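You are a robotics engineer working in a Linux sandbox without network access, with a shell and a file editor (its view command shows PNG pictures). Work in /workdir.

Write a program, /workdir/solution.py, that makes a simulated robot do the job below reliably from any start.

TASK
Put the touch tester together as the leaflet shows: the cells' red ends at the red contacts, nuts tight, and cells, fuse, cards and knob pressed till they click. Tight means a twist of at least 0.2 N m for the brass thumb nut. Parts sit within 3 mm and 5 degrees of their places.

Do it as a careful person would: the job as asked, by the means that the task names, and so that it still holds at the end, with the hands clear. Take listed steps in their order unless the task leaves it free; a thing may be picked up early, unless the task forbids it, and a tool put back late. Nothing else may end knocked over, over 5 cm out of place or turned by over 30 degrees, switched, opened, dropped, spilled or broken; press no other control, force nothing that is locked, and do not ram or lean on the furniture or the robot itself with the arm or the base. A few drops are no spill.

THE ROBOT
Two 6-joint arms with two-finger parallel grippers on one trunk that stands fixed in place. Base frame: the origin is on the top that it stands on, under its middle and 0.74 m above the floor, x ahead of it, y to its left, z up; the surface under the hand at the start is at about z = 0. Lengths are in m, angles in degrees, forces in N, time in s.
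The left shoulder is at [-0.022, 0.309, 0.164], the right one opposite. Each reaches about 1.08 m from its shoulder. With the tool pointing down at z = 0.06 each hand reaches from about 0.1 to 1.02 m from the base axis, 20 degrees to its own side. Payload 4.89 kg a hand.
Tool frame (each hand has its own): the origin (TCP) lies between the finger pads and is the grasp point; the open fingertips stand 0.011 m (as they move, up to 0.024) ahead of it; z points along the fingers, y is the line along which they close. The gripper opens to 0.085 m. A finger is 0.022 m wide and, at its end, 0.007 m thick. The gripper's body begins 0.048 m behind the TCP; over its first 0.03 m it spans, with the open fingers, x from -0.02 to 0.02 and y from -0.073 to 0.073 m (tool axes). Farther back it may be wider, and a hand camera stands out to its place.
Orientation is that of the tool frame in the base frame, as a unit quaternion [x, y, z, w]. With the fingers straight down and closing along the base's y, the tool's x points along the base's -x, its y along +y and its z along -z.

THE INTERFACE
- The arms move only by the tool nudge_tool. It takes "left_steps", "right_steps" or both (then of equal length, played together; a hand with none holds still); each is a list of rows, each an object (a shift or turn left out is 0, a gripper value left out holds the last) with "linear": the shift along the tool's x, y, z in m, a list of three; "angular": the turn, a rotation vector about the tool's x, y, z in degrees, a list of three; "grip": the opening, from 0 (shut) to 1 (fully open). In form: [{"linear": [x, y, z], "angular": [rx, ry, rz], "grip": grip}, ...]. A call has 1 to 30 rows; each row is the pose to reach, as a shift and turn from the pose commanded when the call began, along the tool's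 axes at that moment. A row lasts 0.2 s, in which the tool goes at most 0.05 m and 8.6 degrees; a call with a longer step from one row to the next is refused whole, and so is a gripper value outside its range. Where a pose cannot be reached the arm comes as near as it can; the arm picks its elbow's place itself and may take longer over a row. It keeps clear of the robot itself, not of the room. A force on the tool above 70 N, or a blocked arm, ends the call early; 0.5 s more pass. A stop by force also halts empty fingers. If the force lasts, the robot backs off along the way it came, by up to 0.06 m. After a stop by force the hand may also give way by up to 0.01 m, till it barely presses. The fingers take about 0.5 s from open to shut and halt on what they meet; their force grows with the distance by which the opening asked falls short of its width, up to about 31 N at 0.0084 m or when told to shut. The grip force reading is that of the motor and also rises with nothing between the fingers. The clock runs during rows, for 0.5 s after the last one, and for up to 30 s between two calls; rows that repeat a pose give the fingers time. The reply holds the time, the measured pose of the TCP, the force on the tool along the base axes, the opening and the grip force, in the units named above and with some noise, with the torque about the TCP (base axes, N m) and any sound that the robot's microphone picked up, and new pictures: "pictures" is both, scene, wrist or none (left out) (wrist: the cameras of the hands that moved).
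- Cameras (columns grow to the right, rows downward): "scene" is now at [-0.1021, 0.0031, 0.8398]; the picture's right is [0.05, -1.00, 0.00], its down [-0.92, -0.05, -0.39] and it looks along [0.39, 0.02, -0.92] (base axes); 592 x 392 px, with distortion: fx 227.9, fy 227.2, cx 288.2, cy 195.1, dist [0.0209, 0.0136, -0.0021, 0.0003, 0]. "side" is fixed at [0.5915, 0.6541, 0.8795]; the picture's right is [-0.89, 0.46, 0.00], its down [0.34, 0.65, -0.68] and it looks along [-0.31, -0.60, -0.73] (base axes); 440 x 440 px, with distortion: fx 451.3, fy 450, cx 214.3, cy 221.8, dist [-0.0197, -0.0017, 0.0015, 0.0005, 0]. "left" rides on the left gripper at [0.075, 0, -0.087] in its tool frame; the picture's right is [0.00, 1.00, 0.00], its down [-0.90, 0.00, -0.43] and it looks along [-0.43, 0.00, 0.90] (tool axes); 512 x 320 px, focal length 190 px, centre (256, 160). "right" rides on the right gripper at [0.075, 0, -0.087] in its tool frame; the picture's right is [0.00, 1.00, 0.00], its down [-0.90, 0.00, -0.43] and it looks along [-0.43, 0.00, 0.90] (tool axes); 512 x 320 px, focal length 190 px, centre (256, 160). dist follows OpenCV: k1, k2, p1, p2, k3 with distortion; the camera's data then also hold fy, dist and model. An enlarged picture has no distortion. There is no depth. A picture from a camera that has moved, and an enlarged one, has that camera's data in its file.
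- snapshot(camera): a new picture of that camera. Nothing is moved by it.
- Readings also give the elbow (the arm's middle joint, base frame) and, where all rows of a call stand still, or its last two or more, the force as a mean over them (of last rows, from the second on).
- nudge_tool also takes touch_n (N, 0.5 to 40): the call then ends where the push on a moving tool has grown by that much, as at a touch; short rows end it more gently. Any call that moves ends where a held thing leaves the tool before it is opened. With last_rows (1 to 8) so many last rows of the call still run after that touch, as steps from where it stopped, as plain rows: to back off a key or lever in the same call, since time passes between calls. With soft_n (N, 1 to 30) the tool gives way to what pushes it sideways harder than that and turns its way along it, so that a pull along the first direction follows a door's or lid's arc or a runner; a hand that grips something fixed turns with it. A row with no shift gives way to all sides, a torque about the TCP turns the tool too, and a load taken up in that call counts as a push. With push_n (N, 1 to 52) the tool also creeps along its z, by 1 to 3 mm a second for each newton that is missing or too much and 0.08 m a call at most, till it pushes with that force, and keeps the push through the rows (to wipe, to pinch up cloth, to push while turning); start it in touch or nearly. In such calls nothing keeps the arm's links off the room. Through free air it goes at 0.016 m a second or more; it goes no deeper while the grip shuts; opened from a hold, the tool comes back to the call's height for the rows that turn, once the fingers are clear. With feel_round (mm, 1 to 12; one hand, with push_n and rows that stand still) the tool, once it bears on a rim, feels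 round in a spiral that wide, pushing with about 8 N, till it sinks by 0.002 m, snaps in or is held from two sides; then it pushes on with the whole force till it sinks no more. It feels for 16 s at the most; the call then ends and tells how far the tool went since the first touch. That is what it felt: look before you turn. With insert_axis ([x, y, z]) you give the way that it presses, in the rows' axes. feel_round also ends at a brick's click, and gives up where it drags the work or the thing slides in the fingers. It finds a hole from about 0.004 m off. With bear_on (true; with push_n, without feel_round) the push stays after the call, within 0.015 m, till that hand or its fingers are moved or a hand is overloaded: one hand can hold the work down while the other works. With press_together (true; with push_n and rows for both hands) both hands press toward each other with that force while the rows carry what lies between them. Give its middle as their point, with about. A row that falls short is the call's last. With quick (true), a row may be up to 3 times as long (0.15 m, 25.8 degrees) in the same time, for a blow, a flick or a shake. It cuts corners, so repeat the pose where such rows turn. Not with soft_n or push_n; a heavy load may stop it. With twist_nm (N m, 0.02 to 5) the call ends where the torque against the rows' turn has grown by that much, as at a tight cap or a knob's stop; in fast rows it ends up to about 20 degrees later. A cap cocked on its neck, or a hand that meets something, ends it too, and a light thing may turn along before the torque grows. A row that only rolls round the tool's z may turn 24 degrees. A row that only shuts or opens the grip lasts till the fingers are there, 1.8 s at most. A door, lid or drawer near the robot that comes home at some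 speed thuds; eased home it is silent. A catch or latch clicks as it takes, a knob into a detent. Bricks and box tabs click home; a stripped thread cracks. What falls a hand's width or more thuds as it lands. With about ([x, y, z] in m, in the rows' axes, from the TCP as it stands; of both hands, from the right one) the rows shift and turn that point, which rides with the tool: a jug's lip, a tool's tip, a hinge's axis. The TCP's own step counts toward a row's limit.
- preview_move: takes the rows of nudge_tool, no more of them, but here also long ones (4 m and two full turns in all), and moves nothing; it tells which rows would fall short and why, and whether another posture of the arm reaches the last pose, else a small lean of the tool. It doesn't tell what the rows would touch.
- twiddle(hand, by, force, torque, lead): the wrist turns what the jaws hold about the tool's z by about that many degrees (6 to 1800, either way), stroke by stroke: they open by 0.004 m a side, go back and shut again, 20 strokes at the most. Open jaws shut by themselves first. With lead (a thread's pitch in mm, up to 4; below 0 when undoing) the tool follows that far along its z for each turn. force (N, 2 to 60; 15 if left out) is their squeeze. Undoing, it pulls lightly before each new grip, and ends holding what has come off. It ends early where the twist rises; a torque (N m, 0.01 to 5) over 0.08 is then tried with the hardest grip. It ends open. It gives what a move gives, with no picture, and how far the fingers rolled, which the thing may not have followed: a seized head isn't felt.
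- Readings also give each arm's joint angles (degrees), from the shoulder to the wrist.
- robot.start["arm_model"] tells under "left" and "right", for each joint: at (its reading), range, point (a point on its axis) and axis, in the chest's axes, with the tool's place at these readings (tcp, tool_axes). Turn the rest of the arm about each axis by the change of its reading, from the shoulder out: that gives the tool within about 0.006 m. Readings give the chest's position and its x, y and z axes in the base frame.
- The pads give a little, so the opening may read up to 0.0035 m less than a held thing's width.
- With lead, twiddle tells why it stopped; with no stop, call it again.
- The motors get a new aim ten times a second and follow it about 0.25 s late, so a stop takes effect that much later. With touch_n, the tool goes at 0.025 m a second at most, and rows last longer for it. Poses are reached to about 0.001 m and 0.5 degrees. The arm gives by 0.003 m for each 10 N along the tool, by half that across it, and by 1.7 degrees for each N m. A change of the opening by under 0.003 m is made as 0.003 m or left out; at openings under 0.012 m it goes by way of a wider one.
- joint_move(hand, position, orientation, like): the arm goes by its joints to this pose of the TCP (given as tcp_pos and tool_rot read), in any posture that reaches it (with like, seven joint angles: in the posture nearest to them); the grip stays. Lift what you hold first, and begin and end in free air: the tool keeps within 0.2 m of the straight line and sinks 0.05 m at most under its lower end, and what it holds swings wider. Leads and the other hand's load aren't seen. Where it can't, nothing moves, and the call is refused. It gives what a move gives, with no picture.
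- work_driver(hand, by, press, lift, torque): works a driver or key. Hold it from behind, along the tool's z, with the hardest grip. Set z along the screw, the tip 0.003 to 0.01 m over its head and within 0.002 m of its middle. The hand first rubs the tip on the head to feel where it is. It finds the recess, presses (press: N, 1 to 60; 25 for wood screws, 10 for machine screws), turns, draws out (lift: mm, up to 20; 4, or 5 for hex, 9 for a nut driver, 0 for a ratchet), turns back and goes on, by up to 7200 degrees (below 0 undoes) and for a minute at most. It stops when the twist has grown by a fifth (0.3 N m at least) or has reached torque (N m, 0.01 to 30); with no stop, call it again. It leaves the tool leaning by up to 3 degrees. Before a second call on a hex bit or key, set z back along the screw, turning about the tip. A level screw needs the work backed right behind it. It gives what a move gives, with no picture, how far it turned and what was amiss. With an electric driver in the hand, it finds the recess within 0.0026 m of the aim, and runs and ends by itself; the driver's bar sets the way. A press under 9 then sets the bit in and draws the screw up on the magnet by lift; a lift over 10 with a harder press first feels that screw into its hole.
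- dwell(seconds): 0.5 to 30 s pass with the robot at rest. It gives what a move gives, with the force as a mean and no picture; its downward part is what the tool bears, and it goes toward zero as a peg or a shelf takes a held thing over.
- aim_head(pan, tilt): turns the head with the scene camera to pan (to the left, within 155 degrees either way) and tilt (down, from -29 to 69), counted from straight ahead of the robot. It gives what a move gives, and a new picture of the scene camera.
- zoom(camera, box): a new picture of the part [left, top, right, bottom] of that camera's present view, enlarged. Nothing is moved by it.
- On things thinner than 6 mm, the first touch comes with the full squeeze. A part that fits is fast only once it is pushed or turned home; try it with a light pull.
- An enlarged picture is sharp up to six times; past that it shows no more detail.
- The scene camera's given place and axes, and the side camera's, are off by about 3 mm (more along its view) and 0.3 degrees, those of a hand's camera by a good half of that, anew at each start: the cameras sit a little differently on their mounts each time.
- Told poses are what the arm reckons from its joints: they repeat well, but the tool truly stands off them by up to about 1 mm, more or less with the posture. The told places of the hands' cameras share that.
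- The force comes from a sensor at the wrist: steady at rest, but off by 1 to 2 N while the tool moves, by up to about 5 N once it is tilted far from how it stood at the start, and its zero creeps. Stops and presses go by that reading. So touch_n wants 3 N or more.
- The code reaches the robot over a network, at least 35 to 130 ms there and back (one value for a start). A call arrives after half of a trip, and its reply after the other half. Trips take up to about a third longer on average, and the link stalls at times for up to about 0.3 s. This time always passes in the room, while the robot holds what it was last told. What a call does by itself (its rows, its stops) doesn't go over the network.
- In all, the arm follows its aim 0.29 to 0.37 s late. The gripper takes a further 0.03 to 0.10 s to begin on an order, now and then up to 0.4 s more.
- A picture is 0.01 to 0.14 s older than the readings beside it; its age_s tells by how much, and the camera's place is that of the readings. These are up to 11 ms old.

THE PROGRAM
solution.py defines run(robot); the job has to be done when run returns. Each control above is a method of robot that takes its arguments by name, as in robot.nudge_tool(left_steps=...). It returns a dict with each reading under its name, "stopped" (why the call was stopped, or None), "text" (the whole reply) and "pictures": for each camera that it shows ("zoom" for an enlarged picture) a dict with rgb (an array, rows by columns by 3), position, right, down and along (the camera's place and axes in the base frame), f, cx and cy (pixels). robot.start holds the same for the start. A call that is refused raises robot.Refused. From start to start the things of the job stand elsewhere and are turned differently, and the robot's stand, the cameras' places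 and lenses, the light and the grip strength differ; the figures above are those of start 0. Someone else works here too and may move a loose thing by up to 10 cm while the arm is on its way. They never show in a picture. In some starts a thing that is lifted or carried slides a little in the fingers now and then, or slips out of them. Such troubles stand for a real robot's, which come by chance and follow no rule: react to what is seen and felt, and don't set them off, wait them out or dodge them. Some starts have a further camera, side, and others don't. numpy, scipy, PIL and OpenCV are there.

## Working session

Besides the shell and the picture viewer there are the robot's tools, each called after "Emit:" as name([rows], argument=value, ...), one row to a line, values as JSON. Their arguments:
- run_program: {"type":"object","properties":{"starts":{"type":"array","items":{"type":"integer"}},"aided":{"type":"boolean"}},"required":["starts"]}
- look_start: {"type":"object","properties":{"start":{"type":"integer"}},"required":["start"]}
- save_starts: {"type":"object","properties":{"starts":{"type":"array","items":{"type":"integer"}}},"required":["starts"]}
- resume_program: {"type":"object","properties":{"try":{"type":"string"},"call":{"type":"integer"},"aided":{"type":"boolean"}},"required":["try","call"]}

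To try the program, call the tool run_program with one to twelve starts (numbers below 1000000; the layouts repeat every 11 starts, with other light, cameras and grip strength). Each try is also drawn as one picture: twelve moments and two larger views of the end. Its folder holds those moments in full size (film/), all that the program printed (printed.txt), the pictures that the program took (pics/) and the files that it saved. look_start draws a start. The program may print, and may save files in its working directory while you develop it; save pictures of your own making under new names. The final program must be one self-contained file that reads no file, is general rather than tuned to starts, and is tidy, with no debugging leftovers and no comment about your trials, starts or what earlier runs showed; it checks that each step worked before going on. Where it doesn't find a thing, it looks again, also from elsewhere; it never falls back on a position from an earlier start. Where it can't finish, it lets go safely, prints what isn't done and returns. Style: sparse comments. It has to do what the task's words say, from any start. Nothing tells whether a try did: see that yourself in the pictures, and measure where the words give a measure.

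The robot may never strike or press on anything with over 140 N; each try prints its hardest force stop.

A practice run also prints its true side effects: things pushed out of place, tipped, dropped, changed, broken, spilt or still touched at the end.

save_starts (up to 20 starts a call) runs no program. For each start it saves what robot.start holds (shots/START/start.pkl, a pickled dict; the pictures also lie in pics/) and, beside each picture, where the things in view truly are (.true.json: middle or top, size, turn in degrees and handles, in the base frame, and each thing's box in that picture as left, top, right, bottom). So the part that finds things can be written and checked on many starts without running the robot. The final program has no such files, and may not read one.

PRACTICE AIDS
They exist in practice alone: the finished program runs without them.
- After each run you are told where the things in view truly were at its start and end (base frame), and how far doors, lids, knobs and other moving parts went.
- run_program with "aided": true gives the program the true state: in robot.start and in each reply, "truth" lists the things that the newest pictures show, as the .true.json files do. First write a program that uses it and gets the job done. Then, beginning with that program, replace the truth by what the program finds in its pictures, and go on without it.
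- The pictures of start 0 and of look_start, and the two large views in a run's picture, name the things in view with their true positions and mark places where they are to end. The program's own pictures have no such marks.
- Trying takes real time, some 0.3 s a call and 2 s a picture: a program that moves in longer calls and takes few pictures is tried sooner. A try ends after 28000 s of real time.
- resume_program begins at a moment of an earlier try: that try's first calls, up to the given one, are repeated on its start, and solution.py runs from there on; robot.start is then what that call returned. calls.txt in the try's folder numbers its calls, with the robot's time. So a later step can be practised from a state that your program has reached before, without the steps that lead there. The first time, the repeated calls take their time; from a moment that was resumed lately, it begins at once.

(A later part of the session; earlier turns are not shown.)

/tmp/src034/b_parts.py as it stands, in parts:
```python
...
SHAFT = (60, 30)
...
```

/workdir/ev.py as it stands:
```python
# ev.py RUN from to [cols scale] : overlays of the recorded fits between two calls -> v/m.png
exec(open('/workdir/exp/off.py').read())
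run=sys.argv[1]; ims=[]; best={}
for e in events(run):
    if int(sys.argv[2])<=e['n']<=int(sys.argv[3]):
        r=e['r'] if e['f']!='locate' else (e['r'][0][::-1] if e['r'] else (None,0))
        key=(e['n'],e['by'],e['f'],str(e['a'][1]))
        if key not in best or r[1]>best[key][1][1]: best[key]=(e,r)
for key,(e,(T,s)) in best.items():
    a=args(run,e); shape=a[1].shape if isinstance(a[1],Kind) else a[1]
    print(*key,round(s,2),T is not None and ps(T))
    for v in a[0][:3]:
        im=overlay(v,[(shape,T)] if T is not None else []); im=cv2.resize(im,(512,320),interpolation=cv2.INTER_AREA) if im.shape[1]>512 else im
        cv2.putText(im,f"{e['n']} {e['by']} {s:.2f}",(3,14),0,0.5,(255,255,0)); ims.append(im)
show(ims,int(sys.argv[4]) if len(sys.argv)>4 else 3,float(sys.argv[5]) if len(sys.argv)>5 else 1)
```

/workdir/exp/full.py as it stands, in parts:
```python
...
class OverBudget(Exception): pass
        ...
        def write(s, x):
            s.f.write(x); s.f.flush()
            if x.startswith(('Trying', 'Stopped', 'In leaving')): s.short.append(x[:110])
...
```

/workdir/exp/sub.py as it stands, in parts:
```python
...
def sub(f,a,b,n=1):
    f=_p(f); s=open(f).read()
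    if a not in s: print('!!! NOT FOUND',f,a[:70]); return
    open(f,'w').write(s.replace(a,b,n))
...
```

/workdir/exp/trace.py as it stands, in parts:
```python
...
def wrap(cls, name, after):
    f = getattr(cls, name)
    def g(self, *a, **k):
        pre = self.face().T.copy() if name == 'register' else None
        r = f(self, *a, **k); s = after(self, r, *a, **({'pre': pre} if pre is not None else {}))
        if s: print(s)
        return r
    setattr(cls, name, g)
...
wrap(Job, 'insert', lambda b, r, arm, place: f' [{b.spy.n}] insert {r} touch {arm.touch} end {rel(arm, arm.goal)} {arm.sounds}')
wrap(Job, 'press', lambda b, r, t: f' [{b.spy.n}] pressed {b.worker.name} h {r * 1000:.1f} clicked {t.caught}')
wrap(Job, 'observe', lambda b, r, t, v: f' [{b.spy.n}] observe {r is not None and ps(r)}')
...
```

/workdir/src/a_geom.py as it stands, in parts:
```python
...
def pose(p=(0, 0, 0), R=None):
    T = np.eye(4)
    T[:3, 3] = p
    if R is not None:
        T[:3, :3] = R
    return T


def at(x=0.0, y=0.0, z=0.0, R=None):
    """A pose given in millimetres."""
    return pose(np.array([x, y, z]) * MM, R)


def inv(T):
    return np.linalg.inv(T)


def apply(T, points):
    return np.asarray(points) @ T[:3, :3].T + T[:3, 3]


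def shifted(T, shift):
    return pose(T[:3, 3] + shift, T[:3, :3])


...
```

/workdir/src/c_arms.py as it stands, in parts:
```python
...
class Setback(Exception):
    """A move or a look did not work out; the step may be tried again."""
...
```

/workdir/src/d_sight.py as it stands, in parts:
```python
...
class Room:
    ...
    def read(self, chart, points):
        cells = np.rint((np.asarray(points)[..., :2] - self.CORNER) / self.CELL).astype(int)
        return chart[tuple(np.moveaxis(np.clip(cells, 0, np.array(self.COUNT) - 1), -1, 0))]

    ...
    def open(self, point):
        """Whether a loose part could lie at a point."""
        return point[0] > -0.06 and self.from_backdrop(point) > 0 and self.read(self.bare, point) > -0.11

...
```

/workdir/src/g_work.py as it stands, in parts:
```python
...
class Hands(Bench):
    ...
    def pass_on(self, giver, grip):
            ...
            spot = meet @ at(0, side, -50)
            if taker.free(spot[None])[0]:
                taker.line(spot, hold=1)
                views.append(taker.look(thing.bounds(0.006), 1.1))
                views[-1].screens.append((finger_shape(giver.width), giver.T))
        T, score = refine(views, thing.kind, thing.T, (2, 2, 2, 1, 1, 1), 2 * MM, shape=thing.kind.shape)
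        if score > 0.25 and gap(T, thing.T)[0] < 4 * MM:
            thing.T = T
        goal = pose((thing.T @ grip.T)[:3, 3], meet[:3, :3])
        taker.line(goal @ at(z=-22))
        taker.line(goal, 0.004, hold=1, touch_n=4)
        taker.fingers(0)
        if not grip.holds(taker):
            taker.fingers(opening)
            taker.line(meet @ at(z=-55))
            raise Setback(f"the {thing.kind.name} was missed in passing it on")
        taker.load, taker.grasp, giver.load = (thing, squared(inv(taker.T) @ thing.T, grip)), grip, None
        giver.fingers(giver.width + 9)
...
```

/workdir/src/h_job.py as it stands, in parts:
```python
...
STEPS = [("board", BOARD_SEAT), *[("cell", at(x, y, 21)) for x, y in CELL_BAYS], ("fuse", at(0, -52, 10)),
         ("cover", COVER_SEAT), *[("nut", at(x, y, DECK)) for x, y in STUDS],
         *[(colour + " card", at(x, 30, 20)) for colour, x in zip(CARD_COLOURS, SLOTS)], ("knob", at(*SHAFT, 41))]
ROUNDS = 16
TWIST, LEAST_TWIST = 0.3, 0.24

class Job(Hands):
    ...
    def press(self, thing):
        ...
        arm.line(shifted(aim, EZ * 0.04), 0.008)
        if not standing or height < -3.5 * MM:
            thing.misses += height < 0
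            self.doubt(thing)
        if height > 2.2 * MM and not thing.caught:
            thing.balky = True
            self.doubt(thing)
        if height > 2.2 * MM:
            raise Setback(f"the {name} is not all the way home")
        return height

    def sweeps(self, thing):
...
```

```bash
cd /workdir; for f in runs/0{38,42,45}_*/log.txt; do sed -n '/## 11/,$p' $f | grep -E "insert|since the first" | cut -c1-120 | sed "s|^|${f:5:12} |"; done | awk '{$2="";print}' | cut -c1-130; sed -n 305,335p runs/045_start106/calls.txt; python ev.py 045_start106 310 334 4 0.7
```

```text
038_start74/  insert True touch [ 0.7 -0.1 0.6] F [-1.7 2.5 11.1] end [ 0.7 -0.1 0.6] F [-1.7 2.5 11.1]
038_start75/  insert True touch [ 0.7 -0.6 0.7] F [0.3 2.1 2.6] end [ 0.7 -0.6 0.7] F [0.3 2.1 2.6]
038_start76/  insert True touch [0.4 0.2 1.2] F [-0.8 0.7 9.5] end [0.4 0.2 1.2] F [-0.8 0.7 9.5]
038_start78/  insert True touch [ 0.3 -0.1 1.2] F [0. 0.1 1.1] end [ 0.3 -0.1 1.2] F [0. 0.1 1.1]
038_start80/  insert True touch [ 0.1 -0. 1. ] F [-0.9 0.3 2. ] end [ 0.1 -0. 1. ] F [-0.9 0.3 2. ]
038_start81/  insert True touch [ 0.6 -0.4 1.2] F [-1.3 1.1 10.8] end [ 0.6 -0.4 1.2] F [-1.3 1.1 10.8]
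038_start82/  insert True touch [0.4 0.4 0.7] F [-1.6 -2.6 12.6] end [0.4 0.4 0.7] F [-1.6 -2.6 12.6]
038_start83/  insert True touch [-0.6 -0.4 3.1] F [ 1.3 -1.2 0.3] end [-0.6 -0.4 3.1] F [ 1.3 -1.2 0.3]
038_start84/  nudge_tool | the left tool went since the first touch: [0.0013, -0.0016, -0.011] / heard: snap / hardest press o
038_start84/  insert True touch [ 0.4 0.4 10.6] F [ 0.2 -0.4 1. ] end [ 1.8 -1.7 -0.4] F [-0.5 0.8 7.7] heard: snap
042_start79/  nudge_tool | the left tool went since the first touch: [-0.0015, 0.0005, -0.0011] / heard: snap / stopped in row
042_start79/  insert True touch [-0. 0.2 9.3] F [-0.2 0.3 1.5] end [-1.2 0.4 -0.5] F [-0.1 1. 8.9] heard: snap
042_start85/  insert True touch [ 0.3 -0.1 1.3] F [-0.7 1.3 13.9] end [ 0.3 -0.1 1.3] F [-0.7 1.3 13.9]
042_start86/  insert True touch [ 0.7 -0.1 1.2] F [-0.1 0.8 0. ] end [ 0.7 -0.1 1.2] F [-0.1 0.8 0. ]
042_start88/  nudge_tool | the left tool went since the first touch: [0.0001, -0.0003, -0.0102] / heard: snap / stopped in row
042_start88/  insert True touch [-0.6 -0.1 10.9] F [-1.4 0.9 1.9] end [ 0.6 -0.4 -0.1] F [-1.4 1.5 9.5] heard: snap
042_start89/  insert True touch [ 0.5 -0.2 0.4] F [-2.7 3. 13.9] end [ 0.5 -0.2 0.4] F [-2.7 3. 13.9]
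042_start90/  insert True touch [ 0.2 -0.9 0.2] F [-0.5 -0.5 12.2] end [ 0.2 -0.9 0.2] F [-0.5 -0.5 12.2]
042_start91/  insert True touch [-0.2 0.3 0.6] F [-2.7 -1.1 12.1] end [-0.2 0.3 0.6] F [-2.7 -1.1 12.1]
042_start92/  nudge_tool | the left tool went since the first touch: [0.0012, 0.0001, -0.0097] / stopped in row 4 (left hand):
042_start92/  insert True touch [-0. -0.3 10.7] F [-0.7 0.5 1.6] end [ 1.1 -0.3 1. ] F [-1.4 1.1 8.5]
042_start93/  insert True touch [0.1 0.2 1.5] F [1. 1.1 3. ] end [0.1 0.2 1.5] F [1. 1.1 3. ]
042_start94/  insert True touch [ 1. -0.9 1.2] F [ 3. 1.3 12.8] end [ 1. -0.9 1.2] F [ 3. 1.3 12.8]
042_start95/  nudge_tool | the right tool went since the first touch: [0.0029, 0.0001, -0.0009]
042_start95/  insert False touch [-0.3 -0.6 11.3] F [ 0.4 -0.8 0.6] end [ 2.8 -1.5 31.1] F [ 0.9 -1.5 -0.8]
042_start95/  nudge_tool | the right tool went since the first touch: [0.0033, 0.0, -0.0001]
042_start95/  insert False touch [ 0.1 0.6 10.7] F [ 0.9 -0.7 0.8] end [ 3.4 -0.4 31.5] F [ 1. -0.9 -0.8]
042_start95/  nudge_tool | the right tool went since the first touch: [0.0032, 0.0005, -0.0001]
042_start95/  insert False touch [-0.1 0.4 10.5] F [ 0.3 -0.4 0.6] end [ 3.5 -0.6 31.4] F [ 1.2 -0.8 -0.7]
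042_start95/  nudge_tool | the right tool went since the first touch: [0.0001, 0.0011, -0.0096] / stopped in row 4 (right han
042_start95/  insert True touch [ 0.1 -0. 10.2] F [ 0.5 -0.5 1. ] end [0.4 1.2 0.8] F [ 0.3 -0.5 9. ]
045_start100  insert True touch [ 0.5 -0.5 0.7] F [-2.8 0.2 13.9] end [ 0.5 -0.5 0.7] F [-2.8 0.2 13.9]
045_start101  insert True touch [ 0.4 -0.5 0.3] F [-1.3 -0.3 13.7] end [ 0.4 -0.5 0.3] F [-1.3 -0.3 13.7]
045_start102  nudge_tool | the left tool went since the first touch: [0.0002, -0.0004, -0.009] / stopped in row 4 (left hand):
045_start102  insert True touch [ 0.2 -0.2 10.6] F [ 0.1 -0.9 0.6] end [-0.1 -0.9 1.1] F [-3. -0. 7.3]
045_start103  insert True touch [-0. 0. 0.5] F [0.5 0.1 1.4] end [-0. 0. 0.5] F [0.5 0.1 1.4] heard: snap
045_start104  insert True touch [0.9 0.5 0.1] F [-2.4 -2.5 12.7] end [0.9 0.5 0.1] F [-2.4 -2.5 12.7]
045_start105  nudge_tool | the left tool went since the first touch: [-0.002, 0.0001, -0.0035] / heard: snap / stopped in row
045_start105  insert True touch [-0.2 -0.9 9.2] F [ 0.5 -0.4 1.4] end [-2.1 0.2 -0.4] F [-0.1 0.1 10.4] heard: snap
045_start106  nudge_tool | the left tool went since the first touch: [0.0009, -0.0003, -0.0088] / stopped in row 4 (left hand)
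045_start106  insert True touch [0.9 0.4 9.7] F [ 0. -0.6 0.9] end [1.7 0.2 0.8] F [0.5 0.3 8.3]
045_start87/  nudge_tool | the left tool went since the first touch: [0.0003, 0.0011, -0.01] / heard: snap / stopped in row 4
045_start87/  insert True touch [0.1 0.1 9.1] F [ 1.6 0.9 -0.3] end [ 0.5 1.3 -0.5] F [0.6 2.1 6.9] heard: snap
045_start96/  insert True touch [ 0.5 -0.8 0.5] F [ 0.4 2.3 11.6] end [ 0.5 -0.8 0.5] F [ 0.4 2.3 11.6]
045_start97/  nudge_tool | the left tool went since the first touch: [0.002, -0.0034, -0.0134] / heard: snap / stopped in row
045_start97/  insert True touch [-0.3 0.1 9.6] F [ 1.2 -0.6 -0.1] end [ 2.2 -3.2 -4. ] F [ 0.6 -0.2 6.7] heard: snap
045_start98/  nudge_tool | the left tool went since the first touch: [0.0003, 0.0012, -0.0094] / stopped in row 4 (left hand):
045_start98/  insert True touch [-0.6 0.1 11.9] F [ 0. -2.1 0.3] end [0.1 1.6 2.3] F [-1. -1.6 7.8]
045_start99/  nudge_tool | the left tool went since the first touch: [-0.0001, -0.0001, -0.0089] / stopped in row 4 (left hand
045_start99/  insert True touch [0. 0.2 9.5] F [0.1 0.5 2.9] end [-0.2 0.1 0.6] F [-1.3 1.4 10.5]
305 459.0 s nudge_tool
306 460.2 s nudge_tool
307 462.9 s nudge_tool
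308 465.2 s nudge_tool
309 467.4 s nudge_tool
310 469.1 s nudge_tool
311 469.2 s preview_move
312 474.4 s nudge_tool
313 474.5 s preview_move
314 479.6 s nudge_tool
315 480.6 s nudge_tool
316 480.7 s zoom
317 482.3 s nudge_tool
318 482.4 s zoom
319 483.8 s nudge_tool
320 483.9 s zoom
321 485.3 s nudge_tool
322 487.2 s nudge_tool
323 488.9 s nudge_tool
324 490.6 s nudge_tool
325 491.8 s nudge_tool
326 492.9 s dwell
327 493.9 s dwell
328 494.0 s preview_move
329 499.1 s nudge_tool
330 500.1 s nudge_tool
331 500.3 s preview_move
332 505.3 s nudge_tool
333 505.4 s zoom
334 507.2 s nudge_tool
335 511.3 s nudge_tool
316 gauge refine {'kind': 'fuse'} 0.7 [ 373.9 -124.8  115. ] [-30.3 -48.  -47. ]
320 pass_on refine {'kind': 'fuse'} 0.45 [ 372.6 -125.6  114.2] [-30.1 -48.2 -47.7]
333 gauge refine {'kind': 'fuse'} 0.7 [ 334.1 -142.1   55. ] [ 54.4 -94.1  42.2]
```

View /workdir/v/m.png

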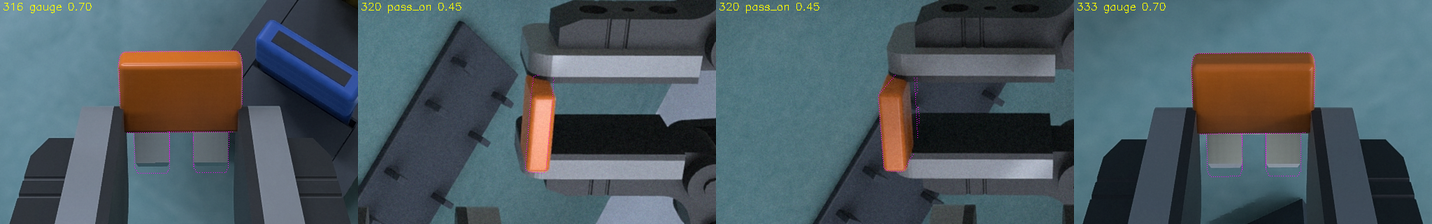

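```bash
cd /workdir; cat > /tmp/e.py <<'E'
exec(open('/workdir/exp/sub.py').read())
sub(G,"        goal = pose((thing.T @ grip.T)[:3, 3], meet[:3, :3])\n","        goal = shifted(meet, apply(thing.T, grip.centre) - apply(meet @ inv(grip.T), grip.centre))\n")
sub(H,'''("knob", at(*SHAFT, 41))]
''','''("knob", at(*SHAFT, 41))]
STEPS.append(STEPS[8])  # the knob may rock the board, so a middle card is pressed once more
''')
sub(H,"            raise Setback(f\"the {name} is not all the way home\")\n        return height\n","            raise Setback(f\"the {name} is not all the way home\")\n")
E
python /tmp/e.py
python - <<'E'
s=open('/workdir/exp/trace.py').read()
s=s.replace("wrap(Job, 'press', lambda b, r, t: f' [{b.spy.n}] pressed {b.worker.name} h {r * 1000:.1f} clicked {t.caught}')","wrap(Job, 'press', lambda b, r, t: f' [{b.spy.n}] pressed {b.worker.name} {b.worker.touch} clicked {t.caught}')")
open('/workdir/exp/trace.py','w').write(s)
E
cat src/a_geom.py src/b_parts.py
```

```text
"""Assembles the touch tester with two arms, guided by the hand cameras."""
import collections
import copy
import itertools
import math

import cv2
import numpy as np
from scipy.spatial import ConvexHull
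from scipy.spatial.transform import Rotation

MM = 0.001
EX, EY, EZ = np.eye(3)
DOWN = np.diag([-1.0, 1.0, -1.0])


# ---------------------------------------------------------------- poses

def rot(vector):
    """Rotation matrix of a rotation vector in degrees."""
    return cv2.Rodrigues(np.radians(np.asarray(vector, float)))[0]


def rotvec(R):
    return np.degrees(Rotation.from_matrix(R).as_rotvec())


def pose(p=(0, 0, 0), R=None):
    T = np.eye(4)
    T[:3, 3] = p
    if R is not None:
        T[:3, :3] = R
    return T


def at(x=0.0, y=0.0, z=0.0, R=None):
    """A pose given in millimetres."""
    return pose(np.array([x, y, z]) * MM, R)


def inv(T):
    return np.linalg.inv(T)


def apply(T, points):
    return np.asarray(points) @ T[:3, :3].T + T[:3, 3]


def shifted(T, shift):
    return pose(T[:3, 3] + shift, T[:3, :3])


def unit(v):
    return np.asarray(v, float) / np.linalg.norm(v)


def frame(z, x):
    z = unit(z)
    x = unit(x - z * (np.asarray(x) @ z))
    return np.column_stack([x, np.cross(z, x), z])


def heading(v):
    return math.degrees(math.atan2(v[1], v[0]))


def flat(p, yaw):
    return pose(p, rot(EZ * yaw))


def turns(axis, degrees):
    return np.array([pose(R=rot(axis * a)) for a in degrees])


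def placed(poses, points):
    """Points given in the frames of several poses, as an array of poses by points."""
    return np.einsum("nij,kj->nki", poses[:, :3, :3], points) + poses[:, None, :3, 3]


def angle(a, b):
    return math.degrees(math.acos(np.clip(unit(a) @ unit(b), -1, 1)))


def blend(poses):
    poses = np.array(poses)
    return pose(poses[:, :3, 3].mean(0), Rotation.from_matrix(poses[:, :3, :3]).mean().as_matrix())


def gap(A, B):
    """Distance and angle between two poses."""
    cosine = (np.trace(A[:3, :3].T @ B[:3, :3]) - 1) / 2
    return np.linalg.norm(A[:3, 3] - B[:3, 3]), math.degrees(math.acos(np.clip(cosine, -1, 1)))


# ---------------------------------------------------------------- shapes (built in millimetres)

def box(x0, x1, y0, y1, z0, z1):
    return np.array(list(itertools.product((x0, x1), (y0, y1), (z0, z1))), float)


def ring(x, y, r, z, n=24, phase=0.0):
    a = np.radians(phase) + np.arange(n) * 2 * np.pi / n
    return np.column_stack([x + r * np.cos(a), y + r * np.sin(a), np.full(n, z)])


def lathe(x, y, profile, n=24, phase=0.0):
    return np.vstack([ring(x, y, r, z, n, phase) for r, z in profile])


def rounded(x0, x1, y0, y1, z0, z1, r):
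    a = math.sqrt(2) - 1
    offsets = np.array([np.roll([1, a, a], k) for k in range(3)]) * r
    corners = box(x0 + r, x1 - r, y0 + r, y1 - r, z0 + r, z1 - r)
    signs = box(-1, 1, -1, 1, -1, 1)
    return (corners[:, None] + signs[:, None] * offsets).reshape(-1, 3)


def rect(x0, x1, y0, y1, z):
    return np.array([[x0, y0, z], [x1, y0, z], [x1, y1, z], [x0, y1, z]], float)


class Shape:
    """Convex solids and flat marks, as edges to match and as planes that hide."""

    def __init__(self, solids=(), marks=(), smooth=(), hiding=()):
        points, edges, self.planes, self.corners = [], [], [], []
        count = 0
        for kind, group in (("sharp", solids), ("smooth", smooth), ("hiding", hiding)):
            for solid in group:
                solid = np.asarray(solid, float) * MM
                hull = ConvexHull(solid)
                faces = hull.equations
                self.planes.append(np.unique(faces.round(7), axis=0))
                self.corners.append(solid)
                for i, (simplex, others) in enumerate(zip(hull.simplices, hull.neighbors)):
                    for k, j in enumerate(others):
                        cosine = faces[i, :3] @ faces[j, :3]
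                        if kind != "hiding" and i < j and cosine < 0.9999:
                            ends = np.delete(simplex, k) + count
                            edges.append((*ends, *faces[i, :3], *faces[j, :3], kind == "sharp" and cosine < 0.8))
                points.append(solid)
                count += len(solid)
        for mark in marks:
            mark = np.asarray(mark, float) * MM
            normal = unit(np.cross(mark, np.roll(mark, -1, axis=0)).sum(0))
            for k in range(len(mark)):
                edges.append((count + k, count + (k + 1) % len(mark), *normal, *normal, True))
            points.append(mark)
            count += len(mark)
        edges = np.array(edges, float).reshape(-1, 9)
        self.points = np.vstack(points)
        self.ends = edges[:, :2].astype(int)
        self.normals = edges[:, 2:8].reshape(-1, 2, 3)
        self.sharp = edges[:, 8] > 0
        self.middle = (self.points.min(0) + self.points.max(0)) / 2

    def hides(self, eye, points, grow=0.0):
        """Which points are hidden from the eye; both in the shape's own frame."""
        hidden = np.zeros(len(points), bool)
        rays = points - eye
        length = np.linalg.norm(rays, axis=1)
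        rays = rays / length[:, None]
        for planes, corners in zip(self.planes, self.corners):
            centre = corners.mean(0) - eye
            reach = np.linalg.norm(corners - corners.mean(0), axis=1).max() + 2 * abs(grow)
            near = np.flatnonzero(centre @ centre - (rays @ centre) ** 2 < reach ** 2)
            if not len(near):
                continue
            rate = rays[near] @ planes[:, :3].T
            rate[np.abs(rate) < 1e-9] = 1e-9
            t = (grow - planes[:, :3] @ eye - planes[:, 3]) / rate
            enter = np.where(rate < 0, t, 0).max(1)
            leave = np.minimum(np.where(rate > 0, t, 9).min(1), length[near])
            hidden[near] |= leave > enter
        return hidden

    def distance(self, points):
        """Lower bound of the distance of points (own frame) from the solids."""
        columns = np.vstack([np.transpose(points), np.ones(len(points))])
        return np.min([(planes @ columns).max(0) for planes in self.planes], axis=0)


# ---------------------------------------------------------------- pictures and edge matching

def sight_gaps(eye, points, capsules):
    """How near the lines from the eye to the points come to capsules (rows: two ends and a radius)."""
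    ray, run, off = (points - eye)[:, None], capsules[:, 3:6] - capsules[:, :3], eye - capsules[:, :3]
    rr, cc, rc = (ray * ray).sum(-1), (run * run).sum(-1) + 1e-9, (ray * run).sum(-1)
    ro, co = (ray * off).sum(-1), (run * off).sum(-1)
    s = np.clip((rc * co - ro * cc) / np.maximum(rr * cc - rc * rc, 1e-15), 0, 1)
    t = np.clip((rc * s + co) / cc, 0, 1)
    s = np.clip((rc * t - ro) / rr, 0, 1)
    return (np.linalg.norm(off + ray * s[..., None] - run * t[..., None], axis=-1) - capsules[:, 6]).min(1, initial=1.0)


class View:
    """A picture with its camera pose; `screens` (shape, pose) and `bars` (capsules) block the sight."""

    def __init__(self, picture, correction=None):
        self.rgb = np.asarray(picture["rgb"])
        self.size = np.array(self.rgb.shape[1::-1])
        self.f = float(picture["f"])
        self.centre = np.array([picture["cx"], picture["cy"]], float)
        axes = np.column_stack([picture[k] for k in ("right", "down", "along")])
        u, _, vt = np.linalg.svd(axes)
        self.told = pose(picture["position"], u @ vt)
        self.T = self.told if correction is None else self.told @ correction
        self.screens = []
        self.bars = np.zeros((0, 7))
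        self.colours = self.labels = None
        self.tone = cv2.GaussianBlur(np.sqrt(self.rgb.astype(np.float32) + 12), (0, 0), 0.7)

    @property
    def eye(self):
        return self.T[:3, 3]

    def project(self, points):
        local = (np.asarray(points) - self.eye) @ self.T[:3, :3]
        return local[..., :2] / np.maximum(local[..., 2:], 1e-4) * self.f + self.centre

    def rays(self, pixels):
        xy = (np.asarray(pixels, float) - self.centre) / self.f
        return np.concatenate([xy, np.ones_like(xy[..., :1])], -1) @ self.T[:3, :3].T

    def on_level(self, pixels, z):
        rays = self.rays(pixels)
        return self.eye + rays * ((z - self.eye[2]) / np.minimum(rays[..., 2:], -1e-3))

    def inside(self, pixels, margin=0.0):
        return np.all((pixels >= margin) & (pixels <= self.size - margin), axis=-1)

    def blocked(self, points, grow=0.6 * MM):
        hidden = sight_gaps(self.eye, points, self.bars) < 0
        for shape, T in self.screens:
            back = inv(T)
            hidden |= shape.hides(apply(back, self.eye), apply(back, points), grow)
        return hidden

    def sample(self, image, pixels):
        grid = (np.asarray(pixels) - 0.5).astype(np.float32)
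        grid = grid[:, None] if grid.ndim == 2 else grid
        values = cv2.remap(image, grid[..., 0], grid[..., 1], cv2.INTER_LINEAR, borderMode=cv2.BORDER_REPLICATE)
        return values[:, 0] if np.ndim(pixels) == 2 else values


def edge_samples(view, shape, T, spacing=4.0):
    """Visible points on the shape's edges: edge numbers, fractions along them, own-frame points, picture normals."""
    eye = apply(inv(T), view.eye)
    a, b = shape.points[shape.ends[:, 0]], shape.points[shape.ends[:, 1]]
    facing = np.einsum("ijk,ik->ij", shape.normals, eye - a) > 0
    shown = (facing[:, 0] != facing[:, 1]) | (facing[:, 0] & shape.sharp)
    ahead = np.minimum(*[(apply(T, e) - view.eye) @ view.T[:3, 2] for e in (a, b)]) > 0.01
    run = view.project(apply(T, b)) - view.project(apply(T, a))
    length = np.linalg.norm(run, axis=1)
    edges = np.flatnonzero(shown & ahead & (length > 0.3))
    counts = np.floor(np.minimum(length[edges], 2000) / spacing + (edges * 0.618) % 1).astype(int)
    index = np.repeat(edges, counts)
    fraction = (np.arange(len(index)) - np.repeat(np.cumsum(counts) - counts, counts) + 0.5) / np.repeat(counts, counts)
    points = a[index] + (b - a)[index] * fraction[:, None]
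    keep = np.flatnonzero(view.inside(view.project(apply(T, points)), 3))
    keep = keep[~shape.hides(eye, points[keep], -0.05 * MM)]
    keep = keep[~view.blocked(apply(T, points[keep]))]
    along = run[index[keep]] / length[index[keep], None]
    return index[keep], fraction[keep], points[keep], np.column_stack([along[:, 1], -along[:, 0]])


def edge_offsets(view, pixels, normals, width):
    """Offset along each normal to the likeliest edge within about `width` pixels, and its weight."""
    reach = int(math.ceil(2.2 * width)) + 2
    steps = np.arange(-reach, reach + 1, dtype=float)
    line = pixels[:, None] + normals[:, None] * steps[None, :, None]
    along = np.column_stack([-normals[:, 1], normals[:, 0]])[:, None]
    profile = sum(view.sample(view.tone, line + along * k) for k in (-1.5, 0, 1.5)) / 3
    slope = np.linalg.norm(profile[:, 2:] - profile[:, :-2], axis=2)
    left, mid, right = slope[:, :-2], slope[:, 1:-1], slope[:, 2:]
    offsets = steps[2:-2] + 0.5 * (right - left) / np.maximum(2 * mid - left - right, 1e-6)
    offsets = np.clip(offsets, steps[2:-2] - 0.5, steps[2:-2] + 0.5)
    strength = mid ** 2 / (mid ** 2 + 0.7 ** 2) * ((mid >= left) & (mid > right))
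    best = np.argmax(strength * np.exp(-0.5 * (offsets / (1.5 * width)) ** 2), axis=1)
    rows = np.arange(len(best))
    return offsets[rows, best], strength[rows, best]


FREE = (15, 15, 15, 15, 15, 15)
UPRIGHT = (15, 15, 0.5, 0.15, 0.15, 15)


def fit(views, shape, T, slack=UPRIGHT, width=6.0, axes=None):
    """Refines a pose on the pictures' edges. `slack` is how far (mm, degrees) it may plausibly move
    along and about `axes` (default: the base axes). Returns the pose and the share of edges that match."""
    axes = np.eye(3) if axes is None else axes
    shapes = shape if isinstance(shape, list) else [shape] * len(views)
    slack = np.maximum(np.array(slack, float), 1e-3)
    moved = np.zeros(6)
    widths = [max(width * 0.7 ** k, 1.0) for k in range(int(math.log(max(width, 1)) / 0.357) + 4)]
    score = 0.0
    for w in widths:
        pivot = apply(T, shapes[0].middle)
        rows, offsets, strengths = [], [], []
        for view, shape in zip(views, shapes):
            _, _, points, normals = edge_samples(view, shape, T, 3.0 + 0.5 * w)
            if len(points) < 5:
                continue
            world = apply(T, points)
            pixels = view.project(world)
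            offset, strength = edge_offsets(view, pixels, normals, w)
            motions = [np.broadcast_to(e * MM, world.shape) for e in axes.T]
            motions += [np.cross(e, world - pivot) * math.radians(1) for e in axes.T]
            rows.append(np.column_stack([((view.project(world + 0.01 * m) - pixels) * normals).sum(1) * 100
                                         for m in motions]))
            offsets.append(offset)
            strengths.append(strength)
        if not rows:
            return T, 0.0
        J, offset, strength = np.vstack(rows), np.concatenate(offsets), np.concatenate(strengths)
        step = np.zeros(6)
        for scale in (2.0, 1.2, 0.8, 0.6):
            weight = strength / (1 + ((offset - J @ step) / (scale * w)) ** 2) ** 2 / (4.0 * w ** 2)
            step = np.linalg.solve(J.T @ (J * weight[:, None]) + np.diag(slack ** -2.0),
                                   J.T @ (weight * offset) - moved * slack ** -2.0)
        moved += step
        turn = rot(axes @ step[3:])
        T = pose(pivot + turn @ (T[:3, 3] - pivot) + axes @ step[:3] * MM, turn @ T[:3, :3])
        score = float(np.mean(strength * (np.abs(offset - J @ step) < 1.2)))
    return T, score


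# ---------------------------------------------------------------- the parts (millimetres)

STUDS = ((-88, -20), (88, -20))
SLOTS = (-50, -22, 6, 34)
SHAFT = (60, 30)
CELL_BAYS = ((-52, -52), (52, -52))
BOARD_SEAT = at(0, 30, 16)
COVER_SEAT = at(0, 0, 36)
DECK = 39.0


def wedge(profile, span):
    """A prism along y from an outline in x and z."""
    return np.array([(x, y, z) for x, z in profile for y in span], float)


def funnel(x, y, half, slot, mouth, z0, z1, z2):
    """A socket: four walls round a slot with a chamfered mouth."""
    walls = []
    for k in (-1, 1):
        for axis in (0, 1):
            outline = [(slot[axis], z0), (half[axis], z0), (half[axis], z2), (mouth[axis], z2), (slot[axis], z1)]
            span = mouth[1] if axis == 0 else half[0]
            wall = wedge(outline, (-span, span)) * (k, 1, 1)
            walls.append(wall[:, [axis, 1 - axis, 2]] + (x, y, 0))
    return walls


def chassis_walls():
    return [box(-105, 105, -90, -87, 0, 36), box(-105, 105, 87, 90, 0, 36),
            box(-105, -102, -90, 90, 0, 36), box(102, 105, -90, 90, 0, 36)]


def studs():
    return [lathe(x, y, [(3.05, 36.3), (3.05, 49.3), (1.85, 51.3)], 16) for x, y in STUDS]


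def chassis_shape():
    solids = chassis_walls() + funnel(0, -52, (5, 12), (1.1, 8), (2.25, 9.15), 8, 16.5, 17.9)
    smooth = studs()
    for k in (-1, 1):
        solids.append(lathe(88 * k, -20, [(4.85, 8), (4.85, 36.3)], 6))
        solids += [lathe(68 * k, y, [(3.95, 8), (3.95, 16)], 6) for y in (12, 48)]
        smooth.append(lathe(68 * k, 48, [(1.2, 16), (1.2, 21), (0.7, 23)], 8))
    for x, y in CELL_BAYS:
        solids.append(box(x - 32.8, x + 32.8, y - 6.8, y + 6.8, 8, 12))
        contact = wedge([(32.8, 8), (36.2, 8), (36.2, 27), (34.5, 27), (32.8, 24)], (-8, 8))
        clip = wedge([(9.5, 8), (12.55, 8), (12.55, 23.75), (10.65, 23.75), (9.5, 22.5)], (20, 30))[:, [1, 0, 2]]
        solids += [contact * (k, 1, 1) + (x, y, 0) for k in (-1, 1)]
        solids += [clip * (k, j, 1) + (x, y, 0) for k in (-1, 1) for j in (-1, 1)]
    return Shape(solids, smooth=smooth, hiding=[box(-105, 105, -90, 90, 0, 8)])


def board_shape():
    solids = [box(-75, 75, -25, 25, 0, 1.7)]
    marks = [ring(68 * k, 18, 2.27, 1.7) for k in (-1, 1)]
    marks += [rect(-58, 50, y - 0.4, y + 0.4, 1.7) for y in (-22.27, -20.54, 20.54, 22.27)]
    for x in SLOTS:
        solids += funnel(x, 0, (4.55, 19.05), (1.1, 15.4), (2.34, 16.55), 1.7, 10.5, 11.7)
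    smooth = [rounded(53, 67, -7, 7, 0.7, 13.6, 0.8), lathe(60, 0, [(2.95, 13.6), (2.95, 34.2), (1.9, 35.8)], 16)]
    return Shape(solids, marks, smooth)


def cover_pieces():
    marks = [ring(x, y, 3.37, 3.1) for x, y in STUDS] + [ring(*SHAFT, 4.5, 3.1), rect(-62, 46, 49.1, 77, 3.1)]
    for x in SLOTS:
        marks += [rect(x - 1.8, x + 1.8, 13.9, 46.1, 3.1), rect(x - 9.2, x + 9.2, 51.9, 74.2, 3.1)]
    handle = [rounded(-31.8, 31.8, -35.8, -24.2, 17, 28, 3)]
    handle += [rounded(x - 4, x + 4, -36, -24, 0, 18, 1.5) for x in (-28, 28)]
    return [box(-105, 105, -90, 90, 0, 3.1)], marks, handle


def cell_piece(start, end):
    return lathe(0, 0, [(9.03, start), (9.03, end)], 32)[:, [2, 0, 1]]


def fuse_blades():
    blade = np.vstack([rect(-t, t, -w, w, z) for t, w, z in ((0.4, 2.8, 7.7), (0.4, 2.8, 1.1), (0.12, 2.35, 0))])
    return [blade + (0, y, 0) for y in (-4.73, 4.73)]


def card_blade(foot):
    return box(-0.85, 0.85, -15, 15, foot, 26.5)


def pin_end(r, foot, shoulder, top):
    return Shape(smooth=[lathe(0, 0, [(r, foot), (r, shoulder), (1.88, top)], 16)], marks=[ring(0, 0, 1.88, top, 16)])


def knurl(r, z):
    return ring(0, 0, 1, z, 48) * np.array([(r, r, 1), (r - 0.63, r - 0.63, 1)] * 24)


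FUSE_BODY = rounded(-2.3, 2.3, -9.5, 9.5, 7.65, 19.85, 1)
CARD_HEAD = rounded(-4.05, 4.05, -15, 15, 26, 42, 1.9)
NUT_DISC = lathe(0, 0, [(12.4, 5), (12.4, 13.2), (11.7, 14)], 24, 7.5)
KNOB_BODY = lathe(0, 0, [(10.87, 0), (10.87, 14.5), (9.4, 16)], 32)
CHASSIS = chassis_shape()
BOARD = board_shape()
COVER = Shape(*cover_pieces())
CELL = Shape([cell_piece(-32.5, 20.9), cell_piece(20.9, 31.7)])
FUSE = Shape(fuse_blades(), smooth=[FUSE_BODY])
CARD_TAG, CARD_CONTACTS = rect(-1.82, 1.82, -11, 11, 42.05), rect(-12.9, 12.9, 1.1, 7, 0.87)[:, [2, 0, 1]]
CARD = Shape([card_blade(0)], [CARD_TAG, CARD_CONTACTS, CARD_CONTACTS * (-1, -1, 1)], [CARD_HEAD])
STANDING_CARD = Shape([card_blade(14)], [CARD_TAG], [CARD_HEAD])
NUT = Shape(marks=[ring(0, 0, 3.3, 14, 32), knurl(12.33, 14), knurl(13.06, 13.2), knurl(13.06, 5),
                   *[mark[::-1] for mark in (ring(0, 0, 3.3, 0, 32), ring(0, 0, 7, 0), knurl(13.06, 5), knurl(13.06, 13.2))]],
            hiding=[NUT_DISC, lathe(0, 0, [(7, 0), (7, 7)])])
KNOB = Shape(smooth=[KNOB_BODY], marks=[ring(0, 0, 7.2, 16.05, 32)])
PIN_ENDS = {"knob": pin_end(2.95, -3, 9.2, 10.8), "nut": pin_end(3.05, 0, 10.3, 12.3)}
LEAFLET = Shape(hiding=[wedge([(-96.5, 0), (96.5, 0), (0, 265)], (-210, 210))[:, [1, 0, 2]]])
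LEAFLET_SCREEN = Shape(hiding=[wedge([(-101, 0), (101, 0), (-10, 275), (10, 275)], (-218, 218))[:, [1, 0, 2]]])
CARTONS = Shape(hiding=[box(-6, 400, -1000, 1000, 0, 110)])


# ---------------------------------------------------------------- the gripper

def tip(width):
    """How far the fingertips stand ahead of the TCP at an opening, in millimetres."""
    return math.sqrt(57.4 ** 2 - (width / 2 - 5.5) ** 2) - 32.7


def finger_shape(width):
    outline = [(11, 37.4), (11, 4.5), (9.68, 1.32), (6.5, 0)]
    pieces = [[(k * x, y, -z) for k in (-1, 1) for y in span for x, z in outline] for span in ((0, 1.56), (1.56, 6.6))]
    pieces.append([(x, y, -z) for x in (-7, 7) for y, z in ((6.6, 6.4), (11.55, 6.4), (13.55, 11.4), (13.55, 30), (6.6, 30))])
    return Shape([(np.array(p) + (0, width / 2, tip(width))) * (1, k, 1) for p in pieces for k in (-1, 1)])


def gripper_shape(width):
    y, z = width / 2, tip(width)
    pieces = [box(-11, 11, y - 0.3, y + 6.8, z - 38, z), box(-7.5, 7.5, y, y + 14, z - 38, z - 6),
              np.vstack([box(-20, 20, y - 1, y + 16, z - 50, z - 35), box(-20, 20, 3, 24, -70, -60)]),
              np.vstack([box(-14, 14, y + 8, y + 33, z - 52, z - 35), box(-14, 14, 45, 73, -78, -55)])]
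    return Shape(hiding=[p * (1, k, 1) for p in pieces for k in (-1, 1)] + [box(-38, 38, -42, 42, -140, -62)])


def gripper_balls(width):
    """Spheres (centres in the tool frame, radii) that stand for the hand; the first 14 are the fingers' ends."""
    y, z = width / 2, tip(width)
    pads = [(x, y + 3.3, z - 3.5, 3.6) for x in (-8, 0, 8)] + [(x, y + 3.3, z - 14, 3.6) for x in (-7.5, 7.5)]
    links = [(0, y + 7.5, z - 13, 7), (0, y + 7.5, z - 26, 8), (7, y + 8, z - 45, 13), (-7, y + 8, z - 45, 13),
             (0, y + 22, z - 47, 14), (0, (y + 80) / 2, (z - 107) / 2, 15), (0, 57, -62, 17)]
    balls = [(a, k * b, c, r) for group in (pads, links) for a, b, c, r in group for k in (-1, 1)]
    balls += [(0, 0, -68, 24), (0, 0, -95, 42), (0, 0, -130, 42), (80, 0, -98, 27), (55, 0, -125, 20)]
    balls = np.array(balls) * MM
    return balls[:, :3], balls[:, 3]
```

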